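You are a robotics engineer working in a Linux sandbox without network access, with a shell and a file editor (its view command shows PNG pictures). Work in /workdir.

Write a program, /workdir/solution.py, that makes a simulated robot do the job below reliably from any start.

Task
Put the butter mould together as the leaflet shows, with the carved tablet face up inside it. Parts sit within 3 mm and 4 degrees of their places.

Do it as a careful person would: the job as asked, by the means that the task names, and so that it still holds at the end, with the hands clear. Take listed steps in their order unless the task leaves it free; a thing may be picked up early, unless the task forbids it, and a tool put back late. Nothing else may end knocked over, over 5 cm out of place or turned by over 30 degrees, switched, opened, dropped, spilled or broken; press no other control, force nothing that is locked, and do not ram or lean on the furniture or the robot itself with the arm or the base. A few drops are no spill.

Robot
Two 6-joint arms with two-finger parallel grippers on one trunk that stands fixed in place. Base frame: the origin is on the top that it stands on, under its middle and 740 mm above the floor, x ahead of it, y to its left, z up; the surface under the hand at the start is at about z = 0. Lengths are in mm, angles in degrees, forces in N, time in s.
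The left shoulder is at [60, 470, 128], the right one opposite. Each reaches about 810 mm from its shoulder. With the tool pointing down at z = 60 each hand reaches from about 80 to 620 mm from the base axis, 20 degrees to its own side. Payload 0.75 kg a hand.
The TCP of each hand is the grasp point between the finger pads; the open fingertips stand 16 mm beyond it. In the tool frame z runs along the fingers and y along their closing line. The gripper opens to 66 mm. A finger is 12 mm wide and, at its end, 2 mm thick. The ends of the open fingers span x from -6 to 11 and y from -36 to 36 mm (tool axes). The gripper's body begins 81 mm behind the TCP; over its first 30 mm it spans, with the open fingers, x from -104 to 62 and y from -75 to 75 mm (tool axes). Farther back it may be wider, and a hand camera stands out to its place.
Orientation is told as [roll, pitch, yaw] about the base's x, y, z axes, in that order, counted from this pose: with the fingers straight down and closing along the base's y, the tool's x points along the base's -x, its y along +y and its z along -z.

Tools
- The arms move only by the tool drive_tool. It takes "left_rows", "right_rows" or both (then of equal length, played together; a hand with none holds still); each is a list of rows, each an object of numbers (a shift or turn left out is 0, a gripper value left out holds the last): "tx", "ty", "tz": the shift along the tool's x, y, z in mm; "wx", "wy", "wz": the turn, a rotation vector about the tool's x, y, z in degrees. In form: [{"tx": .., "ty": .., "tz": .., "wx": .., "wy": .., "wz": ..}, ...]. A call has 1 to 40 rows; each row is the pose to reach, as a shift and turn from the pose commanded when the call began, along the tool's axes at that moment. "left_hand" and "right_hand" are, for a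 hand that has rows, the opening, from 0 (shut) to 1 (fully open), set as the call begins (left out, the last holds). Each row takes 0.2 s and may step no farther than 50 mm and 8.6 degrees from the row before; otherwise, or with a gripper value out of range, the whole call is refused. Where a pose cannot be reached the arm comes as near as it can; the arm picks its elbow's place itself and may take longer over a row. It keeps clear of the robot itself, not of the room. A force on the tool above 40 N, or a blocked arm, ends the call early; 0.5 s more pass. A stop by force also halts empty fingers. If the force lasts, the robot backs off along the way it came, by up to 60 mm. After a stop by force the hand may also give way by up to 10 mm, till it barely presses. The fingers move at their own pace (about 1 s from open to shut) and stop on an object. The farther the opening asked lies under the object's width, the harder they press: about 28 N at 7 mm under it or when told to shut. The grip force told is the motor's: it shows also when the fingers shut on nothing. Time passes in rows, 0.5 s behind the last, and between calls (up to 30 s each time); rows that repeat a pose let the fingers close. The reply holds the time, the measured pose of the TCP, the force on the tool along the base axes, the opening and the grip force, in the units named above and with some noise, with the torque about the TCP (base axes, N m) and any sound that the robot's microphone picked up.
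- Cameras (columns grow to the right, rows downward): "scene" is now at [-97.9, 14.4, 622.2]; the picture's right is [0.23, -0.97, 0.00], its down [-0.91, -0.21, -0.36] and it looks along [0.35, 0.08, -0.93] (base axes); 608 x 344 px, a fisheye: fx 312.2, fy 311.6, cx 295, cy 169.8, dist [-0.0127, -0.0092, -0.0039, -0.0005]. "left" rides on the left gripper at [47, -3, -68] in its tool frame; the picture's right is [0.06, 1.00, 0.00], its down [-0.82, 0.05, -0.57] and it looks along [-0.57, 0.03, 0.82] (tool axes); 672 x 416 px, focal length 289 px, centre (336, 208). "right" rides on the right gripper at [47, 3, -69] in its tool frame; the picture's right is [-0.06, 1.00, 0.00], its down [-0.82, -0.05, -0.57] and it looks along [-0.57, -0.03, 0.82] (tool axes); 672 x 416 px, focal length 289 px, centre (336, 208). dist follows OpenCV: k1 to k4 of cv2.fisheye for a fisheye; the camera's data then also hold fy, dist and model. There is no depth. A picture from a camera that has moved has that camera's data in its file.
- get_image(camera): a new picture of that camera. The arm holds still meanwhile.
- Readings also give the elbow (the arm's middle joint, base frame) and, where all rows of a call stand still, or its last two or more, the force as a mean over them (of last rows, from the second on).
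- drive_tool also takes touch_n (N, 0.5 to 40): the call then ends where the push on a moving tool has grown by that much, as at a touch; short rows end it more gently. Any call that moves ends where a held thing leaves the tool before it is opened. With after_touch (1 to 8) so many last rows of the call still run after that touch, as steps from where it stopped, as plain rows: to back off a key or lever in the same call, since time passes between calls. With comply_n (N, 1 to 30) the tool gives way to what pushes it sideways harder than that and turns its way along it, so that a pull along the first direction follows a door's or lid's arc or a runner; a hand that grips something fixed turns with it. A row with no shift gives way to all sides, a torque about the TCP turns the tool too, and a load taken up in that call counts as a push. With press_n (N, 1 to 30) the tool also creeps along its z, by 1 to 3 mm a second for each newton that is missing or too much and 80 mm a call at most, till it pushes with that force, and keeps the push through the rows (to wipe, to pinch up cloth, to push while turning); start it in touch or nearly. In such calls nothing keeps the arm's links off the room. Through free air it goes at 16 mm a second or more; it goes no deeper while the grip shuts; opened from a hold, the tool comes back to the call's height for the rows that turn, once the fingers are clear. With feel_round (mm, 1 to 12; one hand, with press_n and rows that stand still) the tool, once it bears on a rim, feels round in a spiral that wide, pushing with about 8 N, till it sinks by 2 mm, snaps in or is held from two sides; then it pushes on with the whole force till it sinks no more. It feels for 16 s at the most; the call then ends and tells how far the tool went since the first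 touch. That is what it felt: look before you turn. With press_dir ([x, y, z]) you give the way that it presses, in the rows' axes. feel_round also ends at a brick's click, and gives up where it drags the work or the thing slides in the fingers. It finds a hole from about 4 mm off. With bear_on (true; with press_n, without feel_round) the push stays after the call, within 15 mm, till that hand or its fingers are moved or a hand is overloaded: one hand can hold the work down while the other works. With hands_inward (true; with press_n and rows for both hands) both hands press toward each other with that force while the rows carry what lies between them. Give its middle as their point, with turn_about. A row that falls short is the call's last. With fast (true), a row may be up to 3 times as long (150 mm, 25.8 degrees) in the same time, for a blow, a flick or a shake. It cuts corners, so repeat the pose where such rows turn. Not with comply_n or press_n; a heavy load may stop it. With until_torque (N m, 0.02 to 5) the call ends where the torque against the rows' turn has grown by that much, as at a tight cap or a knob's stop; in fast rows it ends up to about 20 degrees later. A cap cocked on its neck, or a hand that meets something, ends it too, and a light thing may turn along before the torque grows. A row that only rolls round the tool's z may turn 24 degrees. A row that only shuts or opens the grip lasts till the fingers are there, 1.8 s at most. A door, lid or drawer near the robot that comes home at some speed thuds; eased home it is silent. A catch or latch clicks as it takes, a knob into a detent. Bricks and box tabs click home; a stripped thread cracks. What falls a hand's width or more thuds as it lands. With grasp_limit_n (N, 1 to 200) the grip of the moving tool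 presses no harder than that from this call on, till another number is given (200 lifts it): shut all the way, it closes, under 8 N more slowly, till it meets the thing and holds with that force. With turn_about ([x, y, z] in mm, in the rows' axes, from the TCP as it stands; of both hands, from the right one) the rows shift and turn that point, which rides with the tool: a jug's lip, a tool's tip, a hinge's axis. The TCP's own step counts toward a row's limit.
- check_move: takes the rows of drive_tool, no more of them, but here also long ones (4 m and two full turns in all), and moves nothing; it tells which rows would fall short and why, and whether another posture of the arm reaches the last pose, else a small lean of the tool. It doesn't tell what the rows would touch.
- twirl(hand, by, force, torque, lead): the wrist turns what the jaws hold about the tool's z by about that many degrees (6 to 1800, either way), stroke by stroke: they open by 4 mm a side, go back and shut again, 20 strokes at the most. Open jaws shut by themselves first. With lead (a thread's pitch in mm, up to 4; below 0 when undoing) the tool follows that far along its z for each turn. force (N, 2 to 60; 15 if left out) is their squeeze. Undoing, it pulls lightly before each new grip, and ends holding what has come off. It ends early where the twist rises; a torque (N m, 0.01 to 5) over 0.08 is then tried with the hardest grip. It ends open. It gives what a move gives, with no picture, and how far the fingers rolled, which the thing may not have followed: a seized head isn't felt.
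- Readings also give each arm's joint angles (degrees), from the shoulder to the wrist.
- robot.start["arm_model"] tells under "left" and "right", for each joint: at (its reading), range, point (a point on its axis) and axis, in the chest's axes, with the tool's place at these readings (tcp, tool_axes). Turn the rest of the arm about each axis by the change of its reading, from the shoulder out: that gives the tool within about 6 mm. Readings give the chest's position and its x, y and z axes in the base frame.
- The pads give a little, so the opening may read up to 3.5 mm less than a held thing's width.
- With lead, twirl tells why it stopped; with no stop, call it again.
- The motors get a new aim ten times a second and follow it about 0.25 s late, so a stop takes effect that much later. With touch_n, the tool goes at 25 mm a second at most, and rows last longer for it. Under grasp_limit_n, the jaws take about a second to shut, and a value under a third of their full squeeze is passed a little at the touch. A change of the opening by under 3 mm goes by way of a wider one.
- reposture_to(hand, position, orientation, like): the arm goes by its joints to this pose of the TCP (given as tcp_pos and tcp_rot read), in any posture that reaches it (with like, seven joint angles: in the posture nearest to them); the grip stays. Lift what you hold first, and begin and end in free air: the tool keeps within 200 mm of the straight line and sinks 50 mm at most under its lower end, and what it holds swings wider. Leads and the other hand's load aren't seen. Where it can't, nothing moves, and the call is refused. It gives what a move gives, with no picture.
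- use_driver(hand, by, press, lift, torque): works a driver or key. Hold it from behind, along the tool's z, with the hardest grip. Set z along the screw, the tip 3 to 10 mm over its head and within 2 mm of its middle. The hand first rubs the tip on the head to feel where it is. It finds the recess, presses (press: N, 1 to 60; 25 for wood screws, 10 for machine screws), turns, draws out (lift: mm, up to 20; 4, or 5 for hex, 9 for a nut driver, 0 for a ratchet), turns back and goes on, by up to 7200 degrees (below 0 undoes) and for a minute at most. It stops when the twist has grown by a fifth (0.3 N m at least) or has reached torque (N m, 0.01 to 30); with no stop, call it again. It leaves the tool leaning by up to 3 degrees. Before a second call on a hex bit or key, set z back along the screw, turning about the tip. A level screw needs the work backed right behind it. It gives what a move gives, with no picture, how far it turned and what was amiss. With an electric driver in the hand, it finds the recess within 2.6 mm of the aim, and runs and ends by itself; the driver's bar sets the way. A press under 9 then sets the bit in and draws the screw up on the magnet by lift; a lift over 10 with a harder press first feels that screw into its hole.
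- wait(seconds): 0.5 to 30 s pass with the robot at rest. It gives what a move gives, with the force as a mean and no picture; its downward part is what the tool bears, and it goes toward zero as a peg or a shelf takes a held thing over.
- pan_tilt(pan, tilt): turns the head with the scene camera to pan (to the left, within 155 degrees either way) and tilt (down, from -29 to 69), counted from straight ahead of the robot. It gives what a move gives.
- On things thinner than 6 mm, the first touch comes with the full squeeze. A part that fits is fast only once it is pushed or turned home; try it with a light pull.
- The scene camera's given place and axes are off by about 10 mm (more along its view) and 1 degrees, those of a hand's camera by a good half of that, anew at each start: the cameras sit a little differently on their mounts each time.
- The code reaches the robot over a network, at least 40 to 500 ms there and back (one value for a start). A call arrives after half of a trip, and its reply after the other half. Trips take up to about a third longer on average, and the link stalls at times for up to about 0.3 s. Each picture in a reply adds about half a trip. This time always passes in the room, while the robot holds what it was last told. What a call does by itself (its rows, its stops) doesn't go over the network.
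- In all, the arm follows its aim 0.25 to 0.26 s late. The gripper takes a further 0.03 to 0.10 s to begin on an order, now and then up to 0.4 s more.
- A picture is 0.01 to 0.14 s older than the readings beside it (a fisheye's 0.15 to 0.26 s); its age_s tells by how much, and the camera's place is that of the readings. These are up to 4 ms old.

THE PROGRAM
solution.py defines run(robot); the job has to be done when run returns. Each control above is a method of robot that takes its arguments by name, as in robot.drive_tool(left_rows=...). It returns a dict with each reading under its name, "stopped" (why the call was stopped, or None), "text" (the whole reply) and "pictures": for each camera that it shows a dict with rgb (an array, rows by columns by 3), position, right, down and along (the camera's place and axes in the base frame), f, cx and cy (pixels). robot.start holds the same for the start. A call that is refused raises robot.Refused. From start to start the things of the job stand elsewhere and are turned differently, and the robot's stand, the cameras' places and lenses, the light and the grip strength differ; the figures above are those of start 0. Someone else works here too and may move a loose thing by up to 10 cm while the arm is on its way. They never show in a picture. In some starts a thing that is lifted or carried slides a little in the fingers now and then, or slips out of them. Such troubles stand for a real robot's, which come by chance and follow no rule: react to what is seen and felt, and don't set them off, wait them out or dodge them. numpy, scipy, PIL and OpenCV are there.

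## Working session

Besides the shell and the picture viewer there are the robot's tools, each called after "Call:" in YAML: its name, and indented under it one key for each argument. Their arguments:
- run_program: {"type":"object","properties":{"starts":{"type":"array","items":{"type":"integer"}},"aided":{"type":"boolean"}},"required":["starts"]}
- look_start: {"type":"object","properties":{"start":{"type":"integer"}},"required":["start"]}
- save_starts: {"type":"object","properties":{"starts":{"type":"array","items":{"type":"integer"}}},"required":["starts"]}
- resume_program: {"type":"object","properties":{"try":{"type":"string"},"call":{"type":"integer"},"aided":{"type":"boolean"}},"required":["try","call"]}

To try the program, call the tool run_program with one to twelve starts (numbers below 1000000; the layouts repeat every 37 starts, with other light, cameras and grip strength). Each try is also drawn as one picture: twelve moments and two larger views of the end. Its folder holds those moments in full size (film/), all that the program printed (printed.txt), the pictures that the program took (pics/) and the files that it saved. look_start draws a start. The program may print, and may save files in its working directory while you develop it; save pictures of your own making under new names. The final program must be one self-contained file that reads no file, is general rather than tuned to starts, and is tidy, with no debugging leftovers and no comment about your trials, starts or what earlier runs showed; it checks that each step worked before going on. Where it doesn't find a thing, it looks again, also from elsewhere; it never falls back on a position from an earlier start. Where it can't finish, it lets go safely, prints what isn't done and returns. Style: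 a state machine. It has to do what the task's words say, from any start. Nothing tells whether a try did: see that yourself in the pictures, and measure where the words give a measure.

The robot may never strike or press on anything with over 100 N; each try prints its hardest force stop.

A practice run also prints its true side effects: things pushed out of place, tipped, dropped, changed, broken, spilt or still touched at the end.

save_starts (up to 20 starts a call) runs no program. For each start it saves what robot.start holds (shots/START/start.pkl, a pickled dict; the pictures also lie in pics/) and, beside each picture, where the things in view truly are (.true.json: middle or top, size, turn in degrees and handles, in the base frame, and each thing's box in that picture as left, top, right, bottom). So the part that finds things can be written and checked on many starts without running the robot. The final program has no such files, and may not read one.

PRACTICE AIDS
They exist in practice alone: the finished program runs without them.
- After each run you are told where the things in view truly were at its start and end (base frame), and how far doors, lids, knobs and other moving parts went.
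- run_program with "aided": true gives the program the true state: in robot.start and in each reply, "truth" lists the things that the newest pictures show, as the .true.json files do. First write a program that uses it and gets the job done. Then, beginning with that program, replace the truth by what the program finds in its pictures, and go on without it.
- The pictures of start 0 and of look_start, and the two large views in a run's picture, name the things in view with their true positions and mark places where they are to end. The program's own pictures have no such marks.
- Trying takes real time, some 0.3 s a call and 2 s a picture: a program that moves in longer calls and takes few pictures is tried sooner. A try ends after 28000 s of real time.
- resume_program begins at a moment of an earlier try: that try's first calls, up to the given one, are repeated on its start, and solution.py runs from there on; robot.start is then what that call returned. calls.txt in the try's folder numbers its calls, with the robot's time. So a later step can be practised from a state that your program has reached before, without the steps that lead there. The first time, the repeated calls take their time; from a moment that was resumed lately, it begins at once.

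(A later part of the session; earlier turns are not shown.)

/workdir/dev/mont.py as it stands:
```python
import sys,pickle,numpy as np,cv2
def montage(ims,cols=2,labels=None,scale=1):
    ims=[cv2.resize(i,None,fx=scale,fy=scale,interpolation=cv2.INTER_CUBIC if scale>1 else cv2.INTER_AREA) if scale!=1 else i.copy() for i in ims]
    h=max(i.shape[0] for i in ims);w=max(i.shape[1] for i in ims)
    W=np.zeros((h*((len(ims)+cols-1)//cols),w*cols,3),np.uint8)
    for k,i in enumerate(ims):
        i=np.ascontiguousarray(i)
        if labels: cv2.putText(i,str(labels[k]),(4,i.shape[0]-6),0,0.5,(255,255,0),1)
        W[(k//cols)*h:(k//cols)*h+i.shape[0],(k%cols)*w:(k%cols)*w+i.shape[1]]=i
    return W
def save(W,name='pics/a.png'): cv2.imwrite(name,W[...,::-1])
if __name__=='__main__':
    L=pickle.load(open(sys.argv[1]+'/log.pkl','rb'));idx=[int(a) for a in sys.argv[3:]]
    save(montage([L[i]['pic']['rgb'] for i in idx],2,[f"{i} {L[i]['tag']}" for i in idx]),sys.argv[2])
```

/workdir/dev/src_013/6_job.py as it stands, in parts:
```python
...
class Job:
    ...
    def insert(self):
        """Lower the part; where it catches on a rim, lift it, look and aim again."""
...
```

View /workdir/runs/042_start184/film.png

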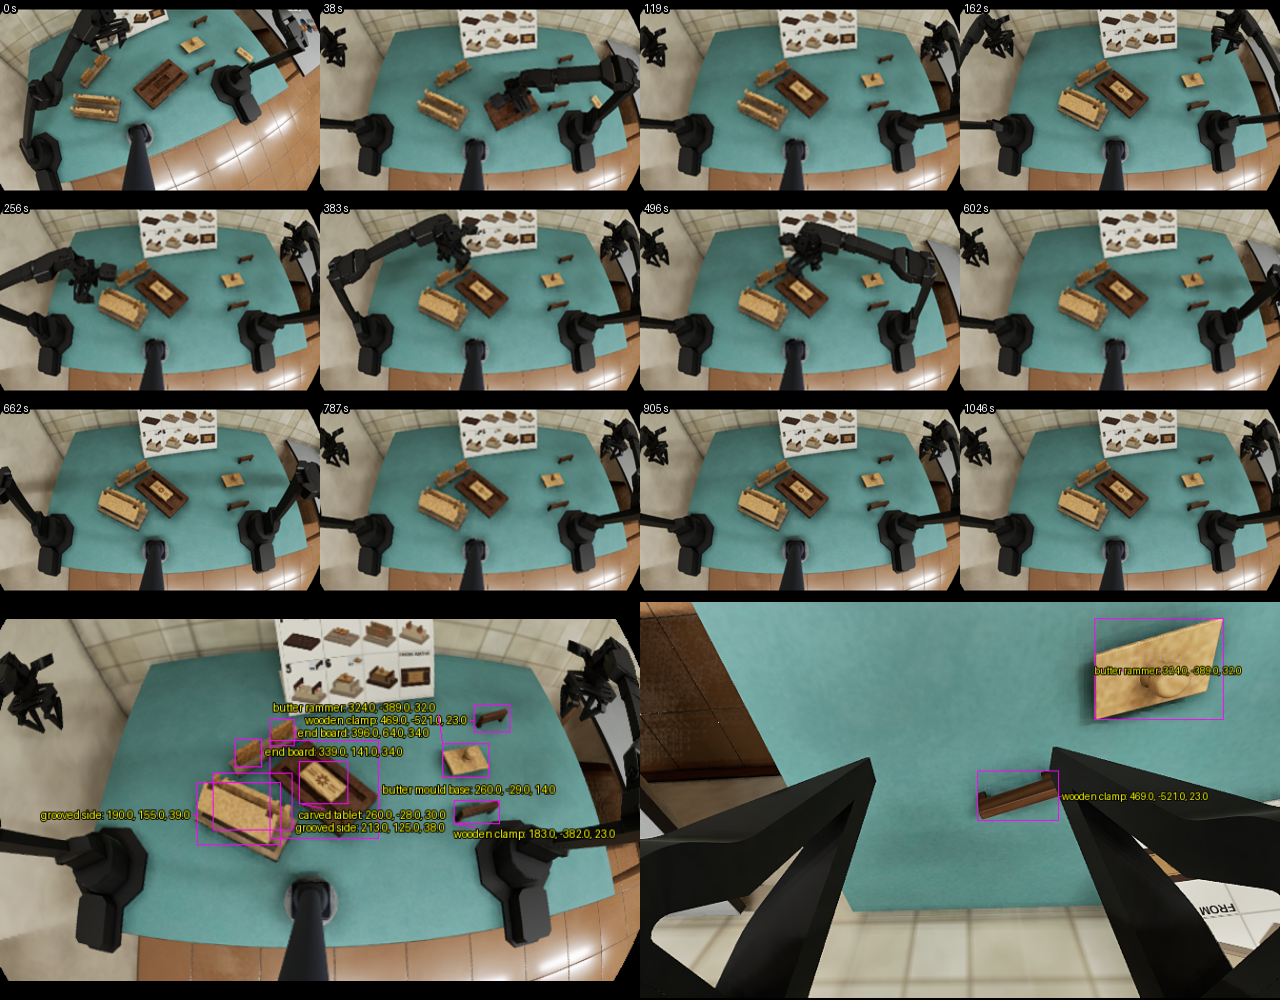

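```bash
cd /workdir; cat dev/src/3_survey.py dev/src/3_survey_relief.py
```

```text
# ---------------------------------------------------------------- finding things with the head camera

GRID = 3.
GRID_X, GRID_Y = np.arange(-140, 780, GRID), np.arange(-750, 750, GRID)
LEAFLET_SLOPE = 20


class Survey:
    """A picture laid onto level planes, where the footprints of things are searched."""

    def __init__(self, camera, picture):
        self.camera, self.picture, self.planes, self.maps = camera, picture, {}, {}
        table = ramp(picture.warmth, -.06, -.12) * ramp(picture.light, 25, 45)
        _, labels, stats, _ = cv2.connectedComponentsWithStats((table > .5).astype(np.uint8))
        large = np.isin(labels, 1 + np.flatnonzero(stats[1:, cv2.CC_STAT_AREA] > 1500))
        level = np.median(picture.rgb[large][:, 1])
        tone = picture.rgb[..., 1] / level
        blue = (picture.rgb[..., 1] - picture.rgb[..., 2]) / (picture.rgb[..., 1] + picture.rgb[..., 2] + 10)
        wood = np.maximum(ramp(picture.warmth, -.03, .07) * ramp(blue, .04, .11), ramp(picture.warmth, .08, .14))
        self.cues = {'wood': wood, 'table': table, 'dark': wood * (1 - .6 * ramp(tone, .5, .8)),
                     'light': wood * (.4 + .6 * ramp(tone, .3, .55)),
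                     'paper': ramp(tone, .7, 1.) * ramp(abs(picture.warmth - .02), .12, .07) * ramp(blue, .16, .11)}
        top = cv2.convexHull(cv2.findNonZero(large.astype(np.uint8)))
        self.free = cv2.fillConvexPoly(np.zeros_like(wood), top, 1.) * ~picture.mask

    def plane(self, image, height):
        if height not in self.planes:
            x, y = np.meshgrid(GRID_X, GRID_Y, indexing='ij')
            pixels = self.camera.project(np.stack([x, y, np.full_like(x, height)], -1))
            self.planes[height] = (pixels - .5).astype(np.float32)
        return cv2.remap(image.astype(np.float32), self.planes[height], None, cv2.INTER_LINEAR)

    def layer(self, cue, height):
        if (cue, height) not in self.maps:
            self.maps[cue, height] = self.plane(self.cues[cue] * self.free, height)
        return self.maps[cue, height]

    def strike_out(self, pose, boxes):
        """Leave what these boxes cover out of later searches."""
        for box in boxes:
            corners = self.camera.project(apply(pose, corners_of(box)))
            cv2.fillConvexPoly(self.free, cv2.convexHull(np.rint(corners - .5).astype(np.int32)), 0.)
        self.maps.clear()

    @staticmethod
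    def best_place(terms, where, yaws):
        """The place and turn with the highest score; a term is a map, points on it and a weight."""
        def scores(places):
            cos, sin = np.cos(np.radians(places[:, 2:])), np.sin(np.radians(places[:, 2:]))
            total = 0
            for image, points, weight in terms:
                x = (places[:, :1] + cos * points[:, 0] - sin * points[:, 1] - GRID_X[0]) / GRID
                y = (places[:, 1:2] + sin * points[:, 0] + cos * points[:, 1] - GRID_Y[0]) / GRID
                total = total + weight * sample(image, np.stack([y, x], -1) + .5).mean(1)
            return total

        cells = np.argwhere(where[::2, ::2]) * 2 * GRID + [GRID_X[0], GRID_Y[0]]
        if not len(cells):
            return 0., np.zeros(3)
        cells = cells[::1 + len(cells) // 8000]
        places = [np.c_[cells, np.full(len(cells), yaw)] for yaw in yaws]
        order = np.argsort(-np.concatenate([scores(batch) for batch in places]))
        places = np.concatenate(places)[order[:40]]
        for step in (3, 1.5, .75):
            places = (places[:, None] + step * np.array(list(itertools.product((-1, 0, 1), repeat=3)))).reshape(-1, 3)
            score = scores(places)
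            order = np.argsort(-score)
            places = places[order[:20]]
        return score[order[0]], places[0]

    def find(self, boxes, dark, yaw):
        """The score and pose of the likeliest wooden thing made of these boxes, within a quarter turn of a yaw."""
        terms = []
        for low, high in boxes:
            x, y = (np.linspace(a + 2, b - 2, int(np.clip((b - a) / 10, 2, 9))) for a, b in zip(low[:2], high[:2]))
            image = np.minimum(self.layer('wood', low[2]), self.layer('dark' if dark else 'light', high[2]))
            terms.append((image, np.array(list(itertools.product(x, y))), 1 / len(boxes)))
        low, high = boxes[:, 0].min(0) - [5, 5, 0], boxes[:, 1].max(0) + [5, 5, 0]
        ring = [(x, y) for x in np.linspace(low[0], high[0], 10) for y in (low[1], high[1])]
        ring += [(x, y) for y in np.linspace(low[1], high[1], 7)[1:-1] for x in (low[0], high[0])]
        terms.append((np.minimum(self.layer('wood', low[2]), self.layer('wood', high[2])), np.array(ring), -1))
        score, place = self.best_place(terms, terms[0][0] > .3, yaw + np.arange(-85, 90, 10))
        return score, planar(*place)

    def spots(self):
        """Where wood shows that hasn't been struck out, the largest patch first."""
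        wood = cv2.erode(self.layer('wood', 15), np.ones((3, 3))) > .5
        _, _, stats, centres = cv2.connectedComponentsWithStats(wood.astype(np.uint8))
        largest = 1 + np.argsort(-stats[1:, cv2.CC_STAT_AREA])[:2]
        return list(centres[largest, ::-1] * GRID + [GRID_X[0], GRID_Y[0]])

    def find_leaflet(self):
        """The score and pose of the leaflet's near bottom edge; its x points away from the robot."""
        paper, table = self.plane(self.cues['paper'], 0), self.plane(self.cues['table'], 0)
        along = np.linspace(-200, 200, 21)
        terms = [(paper, np.array([(x, y) for x in (5, 12, 40) for y in along]), 1),
                 (paper, np.array([(x, y) for x in (-6, -25) for y in along]), -.5),
                 (table, np.array([(x, y) for x in (-6, -25) for y in along]), .2),
                 (table, np.array([(x, s * y) for x in (5, 20) for y in (222, 240) for s in BOTH]), .4)]
        near_table = cv2.dilate(table, np.ones((7, 7))) > .5
        score, place = self.best_place(terms, (paper > .4) & near_table & (GRID_X > 100)[:, None], range(-45, 46, 3))
        return score / 1.6, planar(*place)


LEAFLET_FACE = motion(ry=LEAFLET_SLOPE)
TRUNK = [block(100, 100, 0, 50), block(72, 72, 50, 75), block(52, 52, 75, 110)]
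ARM_FOOT = [block(170, 170, 0, 6), block(120, 120, 0, 70), block(105, 105, 0, 170), block(110, 90, 0, 45, x=-115)]
FIXTURES = [placed_boxes(np.eye(4), TRUNK), placed_boxes(motion(z=100, ry=-22), [block(42, 42, 0, 500)]),
            placed_boxes(motion(60, 470), ARM_FOOT), placed_boxes(motion(60, -470), ARM_FOOT)]


class Scene:
    """All things on the table, as far as they have been found. Strays are parts that may lie any way up."""

    def __init__(self, robot, belief):
        self.robot, self.belief = robot, belief
        robot.pan_tilt(pan=0, tilt=63)
        picture = robot.get_image(camera='scene')['pictures']['scene']
        self.camera = Camera(belief, None, camera_pose(picture), (8, 8, 12, .9, .9, .9), picture)
        self.leaflet = Frame(belief, None, np.eye(4), ON_TABLE)
        self.things = [Body(belief, kind, None, np.eye(4), ON_TABLE)
                       for kind in ('base', 'side holder', 'end holder', 'rammer', 'tablet', 'clamp', 'clamp')]
        self.lost, self.strays, self.spots = set(self.things) | {self.leaflet}, set(), []
        for holder in self.things[1:3]:
            kind, seats = RACKS[holder.kind]
            self.things += [Body(belief, kind, holder, seat, (1, 1, .2, 1, .1, .5)) for seat in seats]
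        self.base = self.things[0]

    def all(self, kind):
        return [thing for thing in self.things if thing.kind == kind]

    def known(self):
        return [thing for thing in self.things if not any(thing.rides_on(lost) for lost in self.lost)]

    def missed(self):
        return [thing.kind for thing in self.things if thing not in self.known() and thing.kind not in RACKS]

    def obstacles(self, without=None, beside=None):
        """The boxes of all but one thing, and but the frame named beside it with all that it carries."""
        sets = [placed_boxes(thing.pose(), thing.shape.hulls) for thing in self.known()
                if thing is not without and not thing.rides_on(beside)]
        if self.leaflet not in self.lost:
            sets.append(placed_boxes(self.leaflet.pose() @ LEAFLET_FACE, [[[0, -215, 0], [170, 215, 283]]]))
        return join_boxes(sets + FIXTURES)

    def outline(self, thing):
        """The boxes that a thing and what stands in it show from afar."""
        boxes = [block(105, 14, LEG_HEIGHT, 46) if thing.kind == 'clamp' else thing.shape.blocks[0]]
        for other in self.things:
            if other.parent is thing and other.kind in ('side', 'end'):
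                boxes.append(np.sort(apply(other.value, other.shape.bounds), 0).round())
        return np.array(boxes)

    def survey(self):
        """Check all things in a head picture, and search it for those that are lost."""
        survey = Survey(self.camera, Picture(self.robot.get_image(camera='scene')['pictures']['scene']['rgb']))
        score, pose = survey.find_leaflet()
        if score > .55 and (self.leaflet in self.lost or norm((pose - self.leaflet.pose())[:2, 3]) > 20):
            self.leaflet.attach(None, pose, ON_TABLE)
            self.camera.tie(self.leaflet, 5)
            self.lost.discard(self.leaflet)
        # While something is lost, another thing may have been taken for it.
        self.confirm(survey, self.things, .65 if self.lost - self.strays else .55)
        self.search(survey)

    def search(self, survey):
        """Look for the lost things that should be standing on the table, the plainest first."""
        def guess(thing):
            return survey.find(self.outline(thing), thing.shape.dark, heading(thing.pose()[:, 0]))

        if self.leaflet not in self.lost:
            survey.strike_out(self.leaflet.pose() @ LEAFLET_FACE, [[[0, -215, 0], [10, 215, 283]]])
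        for thing in self.known():
            survey.strike_out(thing.pose(), thing.shape.hulls)
        hints = {thing: thing.pose() for thing in self.things if thing in self.lost - self.strays}
        for thing in sorted(hints, key=lambda thing: -guess(thing)[0]):
            score, pose = guess(thing)
            if score > (.25 if thing.kind in BOARDS else .5) \
                    and self.place(survey.camera, survey.picture, thing, [pose], .5):
                survey.strike_out(thing.pose(), self.outline(thing))
        if hints:
            self.confirm(survey, hints, .55)
        for thing in self.lost.intersection(hints):
            thing.value = hints[thing]
        self.spots = survey.spots()

    def alike(self, thing, pose):
        """The poses above the table at which a thing fills much the same room as at this one.

        Only a side's or a clamp's edges tell its top from its bottom; other things count as right side up if they can.
        """
        middle = motion(*self.outline(thing)[0].mean(0))
        corners = np.concatenate([corners_of(box) for box in thing.shape.hulls])
        turns = itertools.product((0, 90) if thing.kind == 'end' else (0,), (0, 180), (0, 180))
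        poses = [pose @ middle @ motion(ry=ry) @ motion(rx=rx) @ motion(rz=rz) @ inv(middle) for ry, rx, rz in turns]
        lowest = np.array([apply(pose, corners)[:, 2].min() for pose in poses])
        poses = list(itertools.compress(poses, lowest > min(lowest.max(), 0) - 4))
        return poses if thing.kind in ('side', 'clamp') else [pose for pose in poses if pose[2, 2] >= 0] or poses

    def place(self, camera, picture, thing, poses, least):
        """Put a thing at that of the poses which fits a picture best; tells whether any fits."""
        def assume(pose):
            thing.lay(pose)
            camera.tie(thing, 8 if thing is self.base and len(group) > 1 else 3)

        def merit(pose):
            assume(pose)
            sight = pooled(match(camera, picture, self.known(), group, group, spacing=2, least=0), thing)
            self.belief.restore(before)
            return sight.share * (sight.count >= 20)

        group, before = [body for body in self.things if body.rides_on(thing)], self.belief.snapshot()
        self.lost.discard(thing)
        merits = [merit(pose) for pose in poses]
        if max(merits, default=0) > least:
            assume(poses[np.argmax(merits + .03 * np.array(poses)[:, 2, 2])])
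        else:
            self.lose(thing)
        return thing not in self.lost

    def lose(self, thing, stray=False):
        """Keep no more of a thing's pose than a hint where to look for it."""
        thing.attach(None, thing.pose(), ON_TABLE)
        self.lost.add(thing)
        if stray:
            self.strays.add(thing)

    def confirm(self, survey, things, least):
        """Count as lost those of the things on the table that should show in a picture, but don't."""
        known = self.known()
        if known:
            sights = match(survey.camera, survey.picture, known, known, known, spacing=2, least=.45)
            for thing in things:
                if thing.parent is None and pooled(sights, thing).count >= 20 and pooled(sights, thing).share < least:
                    self.lose(thing)


# ---------------------------------------------------------------- finding a dropped part with a hand camera

HEIGHTS = np.arange(0., 140, 2)


def grain(picture):
    return (picture.light - cv2.GaussianBlur(picture.light, (0, 0), 3)) * ~picture.mask


class Relief:
    """The surface that pictures from a few places close together agree on, as seen in the last of them."""

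    def __init__(self, camera, views):
        self.camera, (eye, picture) = camera, views[-1]
        self.back, size = inv(eye), picture.light.shape
        plane = (np.moveaxis(np.indices(size)[::-1], 0, -1) + .5 - camera.centre) / camera.scale()
        rays = np.dstack([plane, np.ones(size)]) @ eye[:3, :3].T
        own, marks = grain(picture), np.array([(200, 100), (400, 100), (200, 300), (400, 300)])

        def depth(height, ray):
            return (eye[2, 3] - height) / np.maximum(-ray[..., 2], .2)

        def likeness(pose, other, height):
            ray = rays[marks[:, 1], marks[:, 0]]
            pixels = camera.pixels(apply(inv(pose), eye[:3, 3] + ray * depth(height, ray)[:, None])) - .5
            other = cv2.warpPerspective(other, cv2.getPerspectiveTransform(*np.float32([pixels, marks])), size[::-1])
            both, first, second = (cv2.blur(product, (9, 9)) for product in (own * other, own * own, other * other))
            return both / np.sqrt(first * second + .02)

        others = [(pose, grain(other)) for pose, other in views[:-1]]
        scores = np.array([np.min([likeness(*other, height) for other in others], 0) for height in HEIGHTS])
        wood = (picture.warmth > .02) & (scores.max(0) > .65) & ~picture.mask
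        table = (picture.warmth < -.08) & (picture.light > 40) & ~picture.mask
        self.free = depth(HEIGHTS[scores.argmax(0)] * wood, rays) * (wood | table)
        self.points = (eye[:3, 3] + rays * self.free[..., None])[wood & (self.free < 380)]

    def locate(self, box, obstacles):
        """The pose of a box that covers most of the surface that the obstacles don't explain, or None."""
        random = np.random.default_rng(0)
        points = random.permutation(self.points[self.points[:, 2] > 5])[:6000]
        spots = np.tile(np.eye(4), (len(points), 1, 1))
        spots[:, :3, 3] = points
        points = points[gaps(spots, [np.zeros((2, 3))], obstacles) > 4][:250]
        if len(points) < 25:
            return None
        half = np.ptp(box, axis=0) / 2
        probes = np.array(list(itertools.product(*(np.linspace(1 - h, h - 1, int(2 + h / 12)) for h in half))))
        turns = Rotation.random(6000, random_state=0)
        places = random.choice(points, 6000) + turns.apply(random.uniform(-half, half, (6000, 3)))
        for width in np.geomspace(7, 1.8, 20):
            axes = turns.as_matrix()
            off = (abs((points - places[:, None]) @ axes) - half).max(-1)
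            inside = probes @ axes.transpose(0, 2, 1) + places[:, None]
            local = apply(self.back, inside)
            free = sample(self.free.astype(np.float32), self.camera.pixels(local))
            wrong = np.maximum(ramp(free - local[..., 2], 3, 3 + 2 * width), ramp(-inside[..., 2], 1, 1 + 2 * width))
            cover = agreement(off, 1, width).mean(1)
            best = np.argsort(-cover * (1 - wrong.mean(1)) ** 2)[:120].repeat(15)
            spread = random.normal(0, width, (2, len(best), 3)) * random.random((len(best), 1))
            spread[:, ::15] = 0
            turns, places = turns[best] * Rotation.from_rotvec(spread[0] / half.max()), places[best] + spread[1]
        return motion(*places[0], *turns[0].as_rotvec(degrees=True)) @ motion(*-np.mean(box, 0))
```

```bash
cd /workdir; python3 - <<'E'
import sys;sys.path.insert(0,'dev')
from mont import *
d='runs/042_start184/pics/'
N=['122_left','135_scene','150_left','158_left','166_left','174_left']
ims=[cv2.imread(d+n+'.png')[...,::-1] for n in N]
save(montage(ims,2,N))
E
cat dev/hook.py; cat dev/x2.py; cat dev/build.sh; cat dev/lg.sh
```

```text
# ======== DEV HOOKS (not part of the final program)
exec(open('/workdir/dev/dbg.py').read())
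import os,traceback
cv2.setNumThreads(1)
DEV=dict(n=0,job=None,clock=0,truth=None,log=open('dev.txt','w'),rec=[],t0=time.time())
os.makedirs('ov',exist_ok=True);os.makedirs('st',exist_ok=True)
def dlog(*a): print(f"[{DEV['clock']:5.0f}]",*a,file=DEV['log'],flush=True)
class Spy:
    def __init__(s,robot): s._r=robot;s.start=robot.start;s.Refused=robot.Refused;s.calls=0
    def __getattr__(s,name):
        def call(**kw):
            s.calls+=1;r=getattr(s._r,name)(**kw)
            DEV['clock']=r.get('clock',DEV['clock']);DEV['call']=s.calls
            if r.get('truth'):DEV['truth']=r['truth']
            if r.get('stopped'):dlog('STOPPED',r['stopped'])
            if 'out of reach' in r.get('text',''):dlog('SHORT',name,[l for l in r['text'].split('\n') if 'out of reach' in l]);print(f"{DEV['clock']:.0f}s SHORT",DEV.get('state'))
            if name=='check_move':DEV['checks']=DEV.get('checks',0)+1;dlog('    n CHECK_MOVE',r['text'][:90])
            for w in('sound','heard','thud','click'):
                if w in r.get('text',''):dlog('TEXT',[l for l in r['text'].split('\n') if w in l]);break
            if name=='get_image':DEV['rgb']=r['pictures'][kw['camera']]['rgb']
            return r
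        return call
def _logged(f,head):
  def g(camera,picture,bodies,*rest,**kw):
    if head and (camera.fisheye is None and DEV.get('inobs') or kw.get('least')==0): return f(camera,picture,bodies,*rest,**kw)
    needed=() if head else rest[0]
    t=time.process_time();n=DEV['n']=DEV['n']+1;rgb=DEV['rgb']
    B=camera.belief;before={b:inv(camera.pose())@b.pose() for b in bodies}
    if DEV.get('keep',True):
        pdump((camera,bodies,needed,kw,np.packbits(picture.mask)),f'ov/{n:03d}.pkl');cv2.imwrite(f'ov/{n:03d}.png',rgb[...,::-1])
    DEV['inobs']=not head;s=f(camera,picture,bodies,*rest,**kw);DEV['inobs']=False
    txt=' '.join(f"{'*'*(b in needed)}{b.kind[:4] if ' ' not in b.kind else b.kind[0]+'h'}:{v.count}/{v.share:.2f}" for b,v in s.items() if v.count)
    mv=[six(inv(before[b])@inv(camera.pose())@b.pose()).round(1) for b in needed]
    dlog(f'  {"HEAD" if head else "pic"} {n} call {DEV["call"]} ({time.process_time()-t:.1f}s)',txt,*mv)
    cv2.imwrite(f'ov/{n:03d}.jpg',draw(camera,picture,bodies,rgb,text=f"{n} {DEV.get('state')} "+txt)[...,::-1],[1,92])
    return s
  return g
observe=_logged(observe,False);match=_logged(match,True)
_read=Arm.read
def read(self,reply):
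    _read(self,reply);self.force=np.array(reply[self.side+'_ft_force'])
Arm.read=read
_play=Arm.play
def play(self,commands,opening=None,push=None):
    q0=self.linkage.joints
    try:_play(self,commands,opening,push)
    finally:
        DEV['rec'].append(dict(side=self.side,state=DEV.get('state'),q0=q0,cmd=np.array(commands),aim=self.aim,q=self.linkage.joints,trend=self.trend.copy(),bias=self.bias.copy(),force=self.force,held=self.held and self.held.kind,width=self.opening,clock=DEV['clock']))
        j=DEV['job']
        if DEV.get('state') in('aim','enter','seat','lift_out') and self.held: dlog(f'    n{len(commands)} P{push} miss',j.miss().round(1),'F',self.force.round(),'dq',(self.aim-self.linkage.joints).round(2),'w',self.opening)
Arm.play=play
def _wrap(name):
    f=getattr(Job,name)
    def g(self,*a):
        DEV['state']=name;p=self.plan
        if name!='recover':pdump(self,f'st/{DEV["call"]}_{name}.pkl')
        dlog(name.upper(),f'call {DEV["call"]}',*([p.arm.side,p.part.kind,'w',p.arm.opening] if p and name not in('choose','survey','search','finish') else []),*([repr(a[1])] if name=='recover' else []))
        if name=='recover':print(f"{DEV['clock']:.0f}s",a[0].name,p and p.part.kind,str(a[1])[:70])
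        if name=='lift_out':print(f"{DEV['clock']:.0f}s",'lift out',p.part.kind)
        r=f(self,*a);p=self.plan
        if name in('choose','inspect') and p: dlog(f'  plan {p.arm.side} {p.part.kind} cost {p.cost:.1f} grasp',six(p.grasp@DOWN).round(),'at',p.part.pose()[:3,3].round(),'seat',six(p.seat).round())
        if name=='seat': dlog('  RESULT',p.part.kind,r.name,'looks',DEV['touch'],'true',tmiss(self),self.miss().round(1),'hand',six(p.part.value@p.grasp).round(1))
        if name=='aim': DEV['touch']=0;dlog('  AIMED',p.part.kind,self.corner,tmiss(self))
        if name=='carry' and p: dlog('  in hand',six(p.part.value@p.grasp).round(1),'errors',p.arm.linkage.errors.value.round(1))
        if name=='prepare': dlog('  mounts',*[a.camera.value[:3,3].round(1) for a in self.arms])
        return r
    setattr(Job,name,g)
for _n in [s.name.lower() for s in State if hasattr(Job,s.name.lower())]+['recover']:_wrap(_n)
def tmiss(job):
    part=job.plan.part;tr=DEV['truth'] or []
    b=[t for t in tr if t['name']=='butter mould base'];c=[t for t in tr if NAMES[t['name']]==part.kind]
    if not b or not c:return None
    t=min(c,key=lambda t:norm(np.subtract(t['centre'],part.pose()[:3,3])))
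    T=truth_pose(b[0]);T=T if T[:3,0]@job.scene.base.pose()[:3,0]>0 else T@HALF_TURN
    h=dict(tablet=9,side=32,end=28,clamp=23,rammer=32,base=0)[part.kind];F=T@job.plan.seat
    tr=apply(inv(F),t['centre'])-[0,0,h];be=apply(inv(job.scene.base.pose()@job.plan.seat)@part.pose(),[0,0,h])-[0,0,h]
    return f"{tr.round(1)} tilt {t['tilt']} err {(be-tr).round(1)}"
_view=Job.view
def view(self,enough):
    _view(self,enough);p=self.plan
    if DEV['state']=='check' and p.parent is not None: dlog('  SEATED',p.part.kind,six(inv(p.seat)@p.part.value).round(1),'true',tmiss(self),'others',np.round([distance(s,o.value) for o,s in self.placed.items()],1))
Job.view=view
_touch=Job.look_in_touch
def touch(self):
    _touch(self);DEV['touch']=DEV.get('touch',0)+1;dlog('   touch',self.miss().round(1),self.heights().round(1),'true',tmiss(self))
Job.look_in_touch=touch
def run(robot):
    DEV['start_clock']=robot.start['clock']
    try:
        if 'RESUME' in globals():
            RESUME=globals()['RESUME']
            if isinstance(RESUME,dict):RESUME=RESUME[min(RESUME,key=lambda t:abs(t-robot.start['clock']))]
            spy=Spy(robot);f=RESUME.split('/')[-1][:-4].split('_',1);spy.calls=DEV['call']=int(f[0])
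            job=DEV['job']=pload('/workdir/runs/'+RESUME,spy)
            if 'experiment' in globals(): experiment(job)
            else: job.run(State[f[1].upper()])
        else: job=DEV['job']=Job(Spy(robot));job.run()
    except Exception: dlog(traceback.format_exc());print(traceback.format_exc()[-600:])
    pickle.dump(DEV['rec'],open('rec.pkl','wb'));print(f"checks {DEV.get('checks',0)} cpu {time.process_time():.0f} real {time.time()-DEV['t0']:.0f}")

_place=Scene.place
def place(self,camera,picture,thing,poses,least):
    DEV['merits']=[];r=_place(self,camera,picture,thing,poses,least)
    if camera.fisheye is None:
        c=apply(thing.pose(),thing.shape.bounds.mean(0));tr=[t for t in DEV['truth'] or [] if NAMES[t['name']]==thing.kind]
        t=min(tr,key=lambda t:norm(c-t['centre'])) if tr else None
        dlog('  PLACE',thing.kind,r,'merits',np.round(DEV['merits'],2),'centre',c.round(),'up',thing.pose()[2,:3].round(2),thing.lie,'true',t and (t['centre'],t['tilt']))
    return r
_pooled=pooled
def pooled(s,t):
    r=_pooled(s,t);DEV.setdefault('merits',[]).append(r.share);return r
_locate=Relief.locate
def locate(self,box,obstacles):
    t=time.process_time();T=_locate(self,box,obstacles);dlog('  LOCATE',len(self.points),None if T is None else (apply(T,box.mean(0)).round(),T[2,:3].round(2)),f'{time.process_time()-t:.1f}s')
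    c=DEV['rgb']//2;px=np.clip(self.camera.project(self.points).astype(int),0,[671,415])
    if len(px):c[px[:,1],px[:,0]]=cv2.applyColorMap(np.clip((self.points[:,2:]+10)*2.5,0,255).astype(np.uint8),cv2.COLORMAP_TURBO)[:,0,::-1]
    if T is not None:
        q=self.camera.project(apply(T,corners_of(box))).astype(int)
        for i,j in itertools.combinations(range(8),2):
            if i^j in(1,2,4):cv2.line(c,tuple(map(int,q[i])),tuple(map(int,q[j])),(255,255,255),1)
    cv2.imwrite(f'ov/{DEV["n"]:03d}_relief.jpg',c[...,::-1]);return T
Relief.locate=locate
Scene.place=place
_take=Arm.take
def take(self,part,grasp,width):
    e=six(inv(part.pose()@grasp)@self.pose()).round(1)
    try:_take(self,part,grasp,width)
    finally:dlog('  TAKE',self.side,part.kind,'miss',e,'w',self.opening,'F',self.force.round())
Arm.take=take

# dev only: lets go of boards on the way, to practise what follows a slip
import random as _random
_rng=_random.Random(int(time.time()*1e6)+os.getpid());DEV['drops']=set(_rng.sample(DROP_STEPS if 'DROP_STEPS' in globals() else range(1,7),3))
_travel=Arm.travel
def travel(self,goal,margin=CLEARANCE,opening=None):
    j=DEV['job']
    if DEV.get('state')=='carry' and self.held is not None and len(j.placed) in DEV['drops'] and self.held.kind!='base':
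        DEV['drops'].discard(len(j.placed));poses=self.route(goal,28.,margin);k=_rng.randrange(1,max(2,len(poses)))
        self.follow(poses[:k]);part=self.held;at=part.pose()[:3,3].round()
        self.play([inverse(inv(self.shoulder)@self.command)]*3,self.held_width+8);self.set_fingers(0)
        DEV['dropped']=(part.kind,at);dlog('DROP',part.kind,k,len(poses),at)
        self.follow(poses[k-1:k])
    _travel(self,goal,margin,opening)
Arm.travel=travel
_survey=Scene.survey
def survey(self):
    _survey(self)
    if DEV.get('dropped'):
        kind,at=DEV.pop('dropped');c=[t for t in DEV['truth'] or [] if NAMES[t['name']]==kind]
        s=f"DROPPED {kind} from {at[2]:.0f}: "+' / '.join(f"{t['centre']} tilt {t['tilt']} z {t['foot_top_z']}" for t in sorted(c,key=lambda t:-t['tilt'])[:1])+f" lost {len(self.lost)}"
        dlog(s);print(f"{DEV['clock']:.0f}s",s.replace('.0',''))
Scene.survey=survey
#!/bin/bash
cd /workdir; cat dev/src/[1-9]_*.py > dev/clean.py
if [ "$1" = clean ]; then cp dev/clean.py solution.py; else cat dev/clean.py dev/hook.py $1 > solution.py; fi
python3 -m py_compile solution.py && wc -l solution.py
#!/bin/bash
# lg.sh RUN START FROM TO [p: with pictures] [n: with moves]
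awk -v a=${3:-0} -v b=${4:-99999} '{t=substr($0,2,5)+0; if($0!~/^\[/ || (t>=a&&t<=b)) print}' /workdir/runs/$1_start$2/dev.txt | { [[ $5 == *n* ]] && cat || grep -v "^\[ *[0-9]*\]     n"; } | { [[ $5 == *p* ]] && cat || grep -v "  pic \|  HEAD "; } | sed 's/  */ /g' | cut -c1-${W:-230}
```

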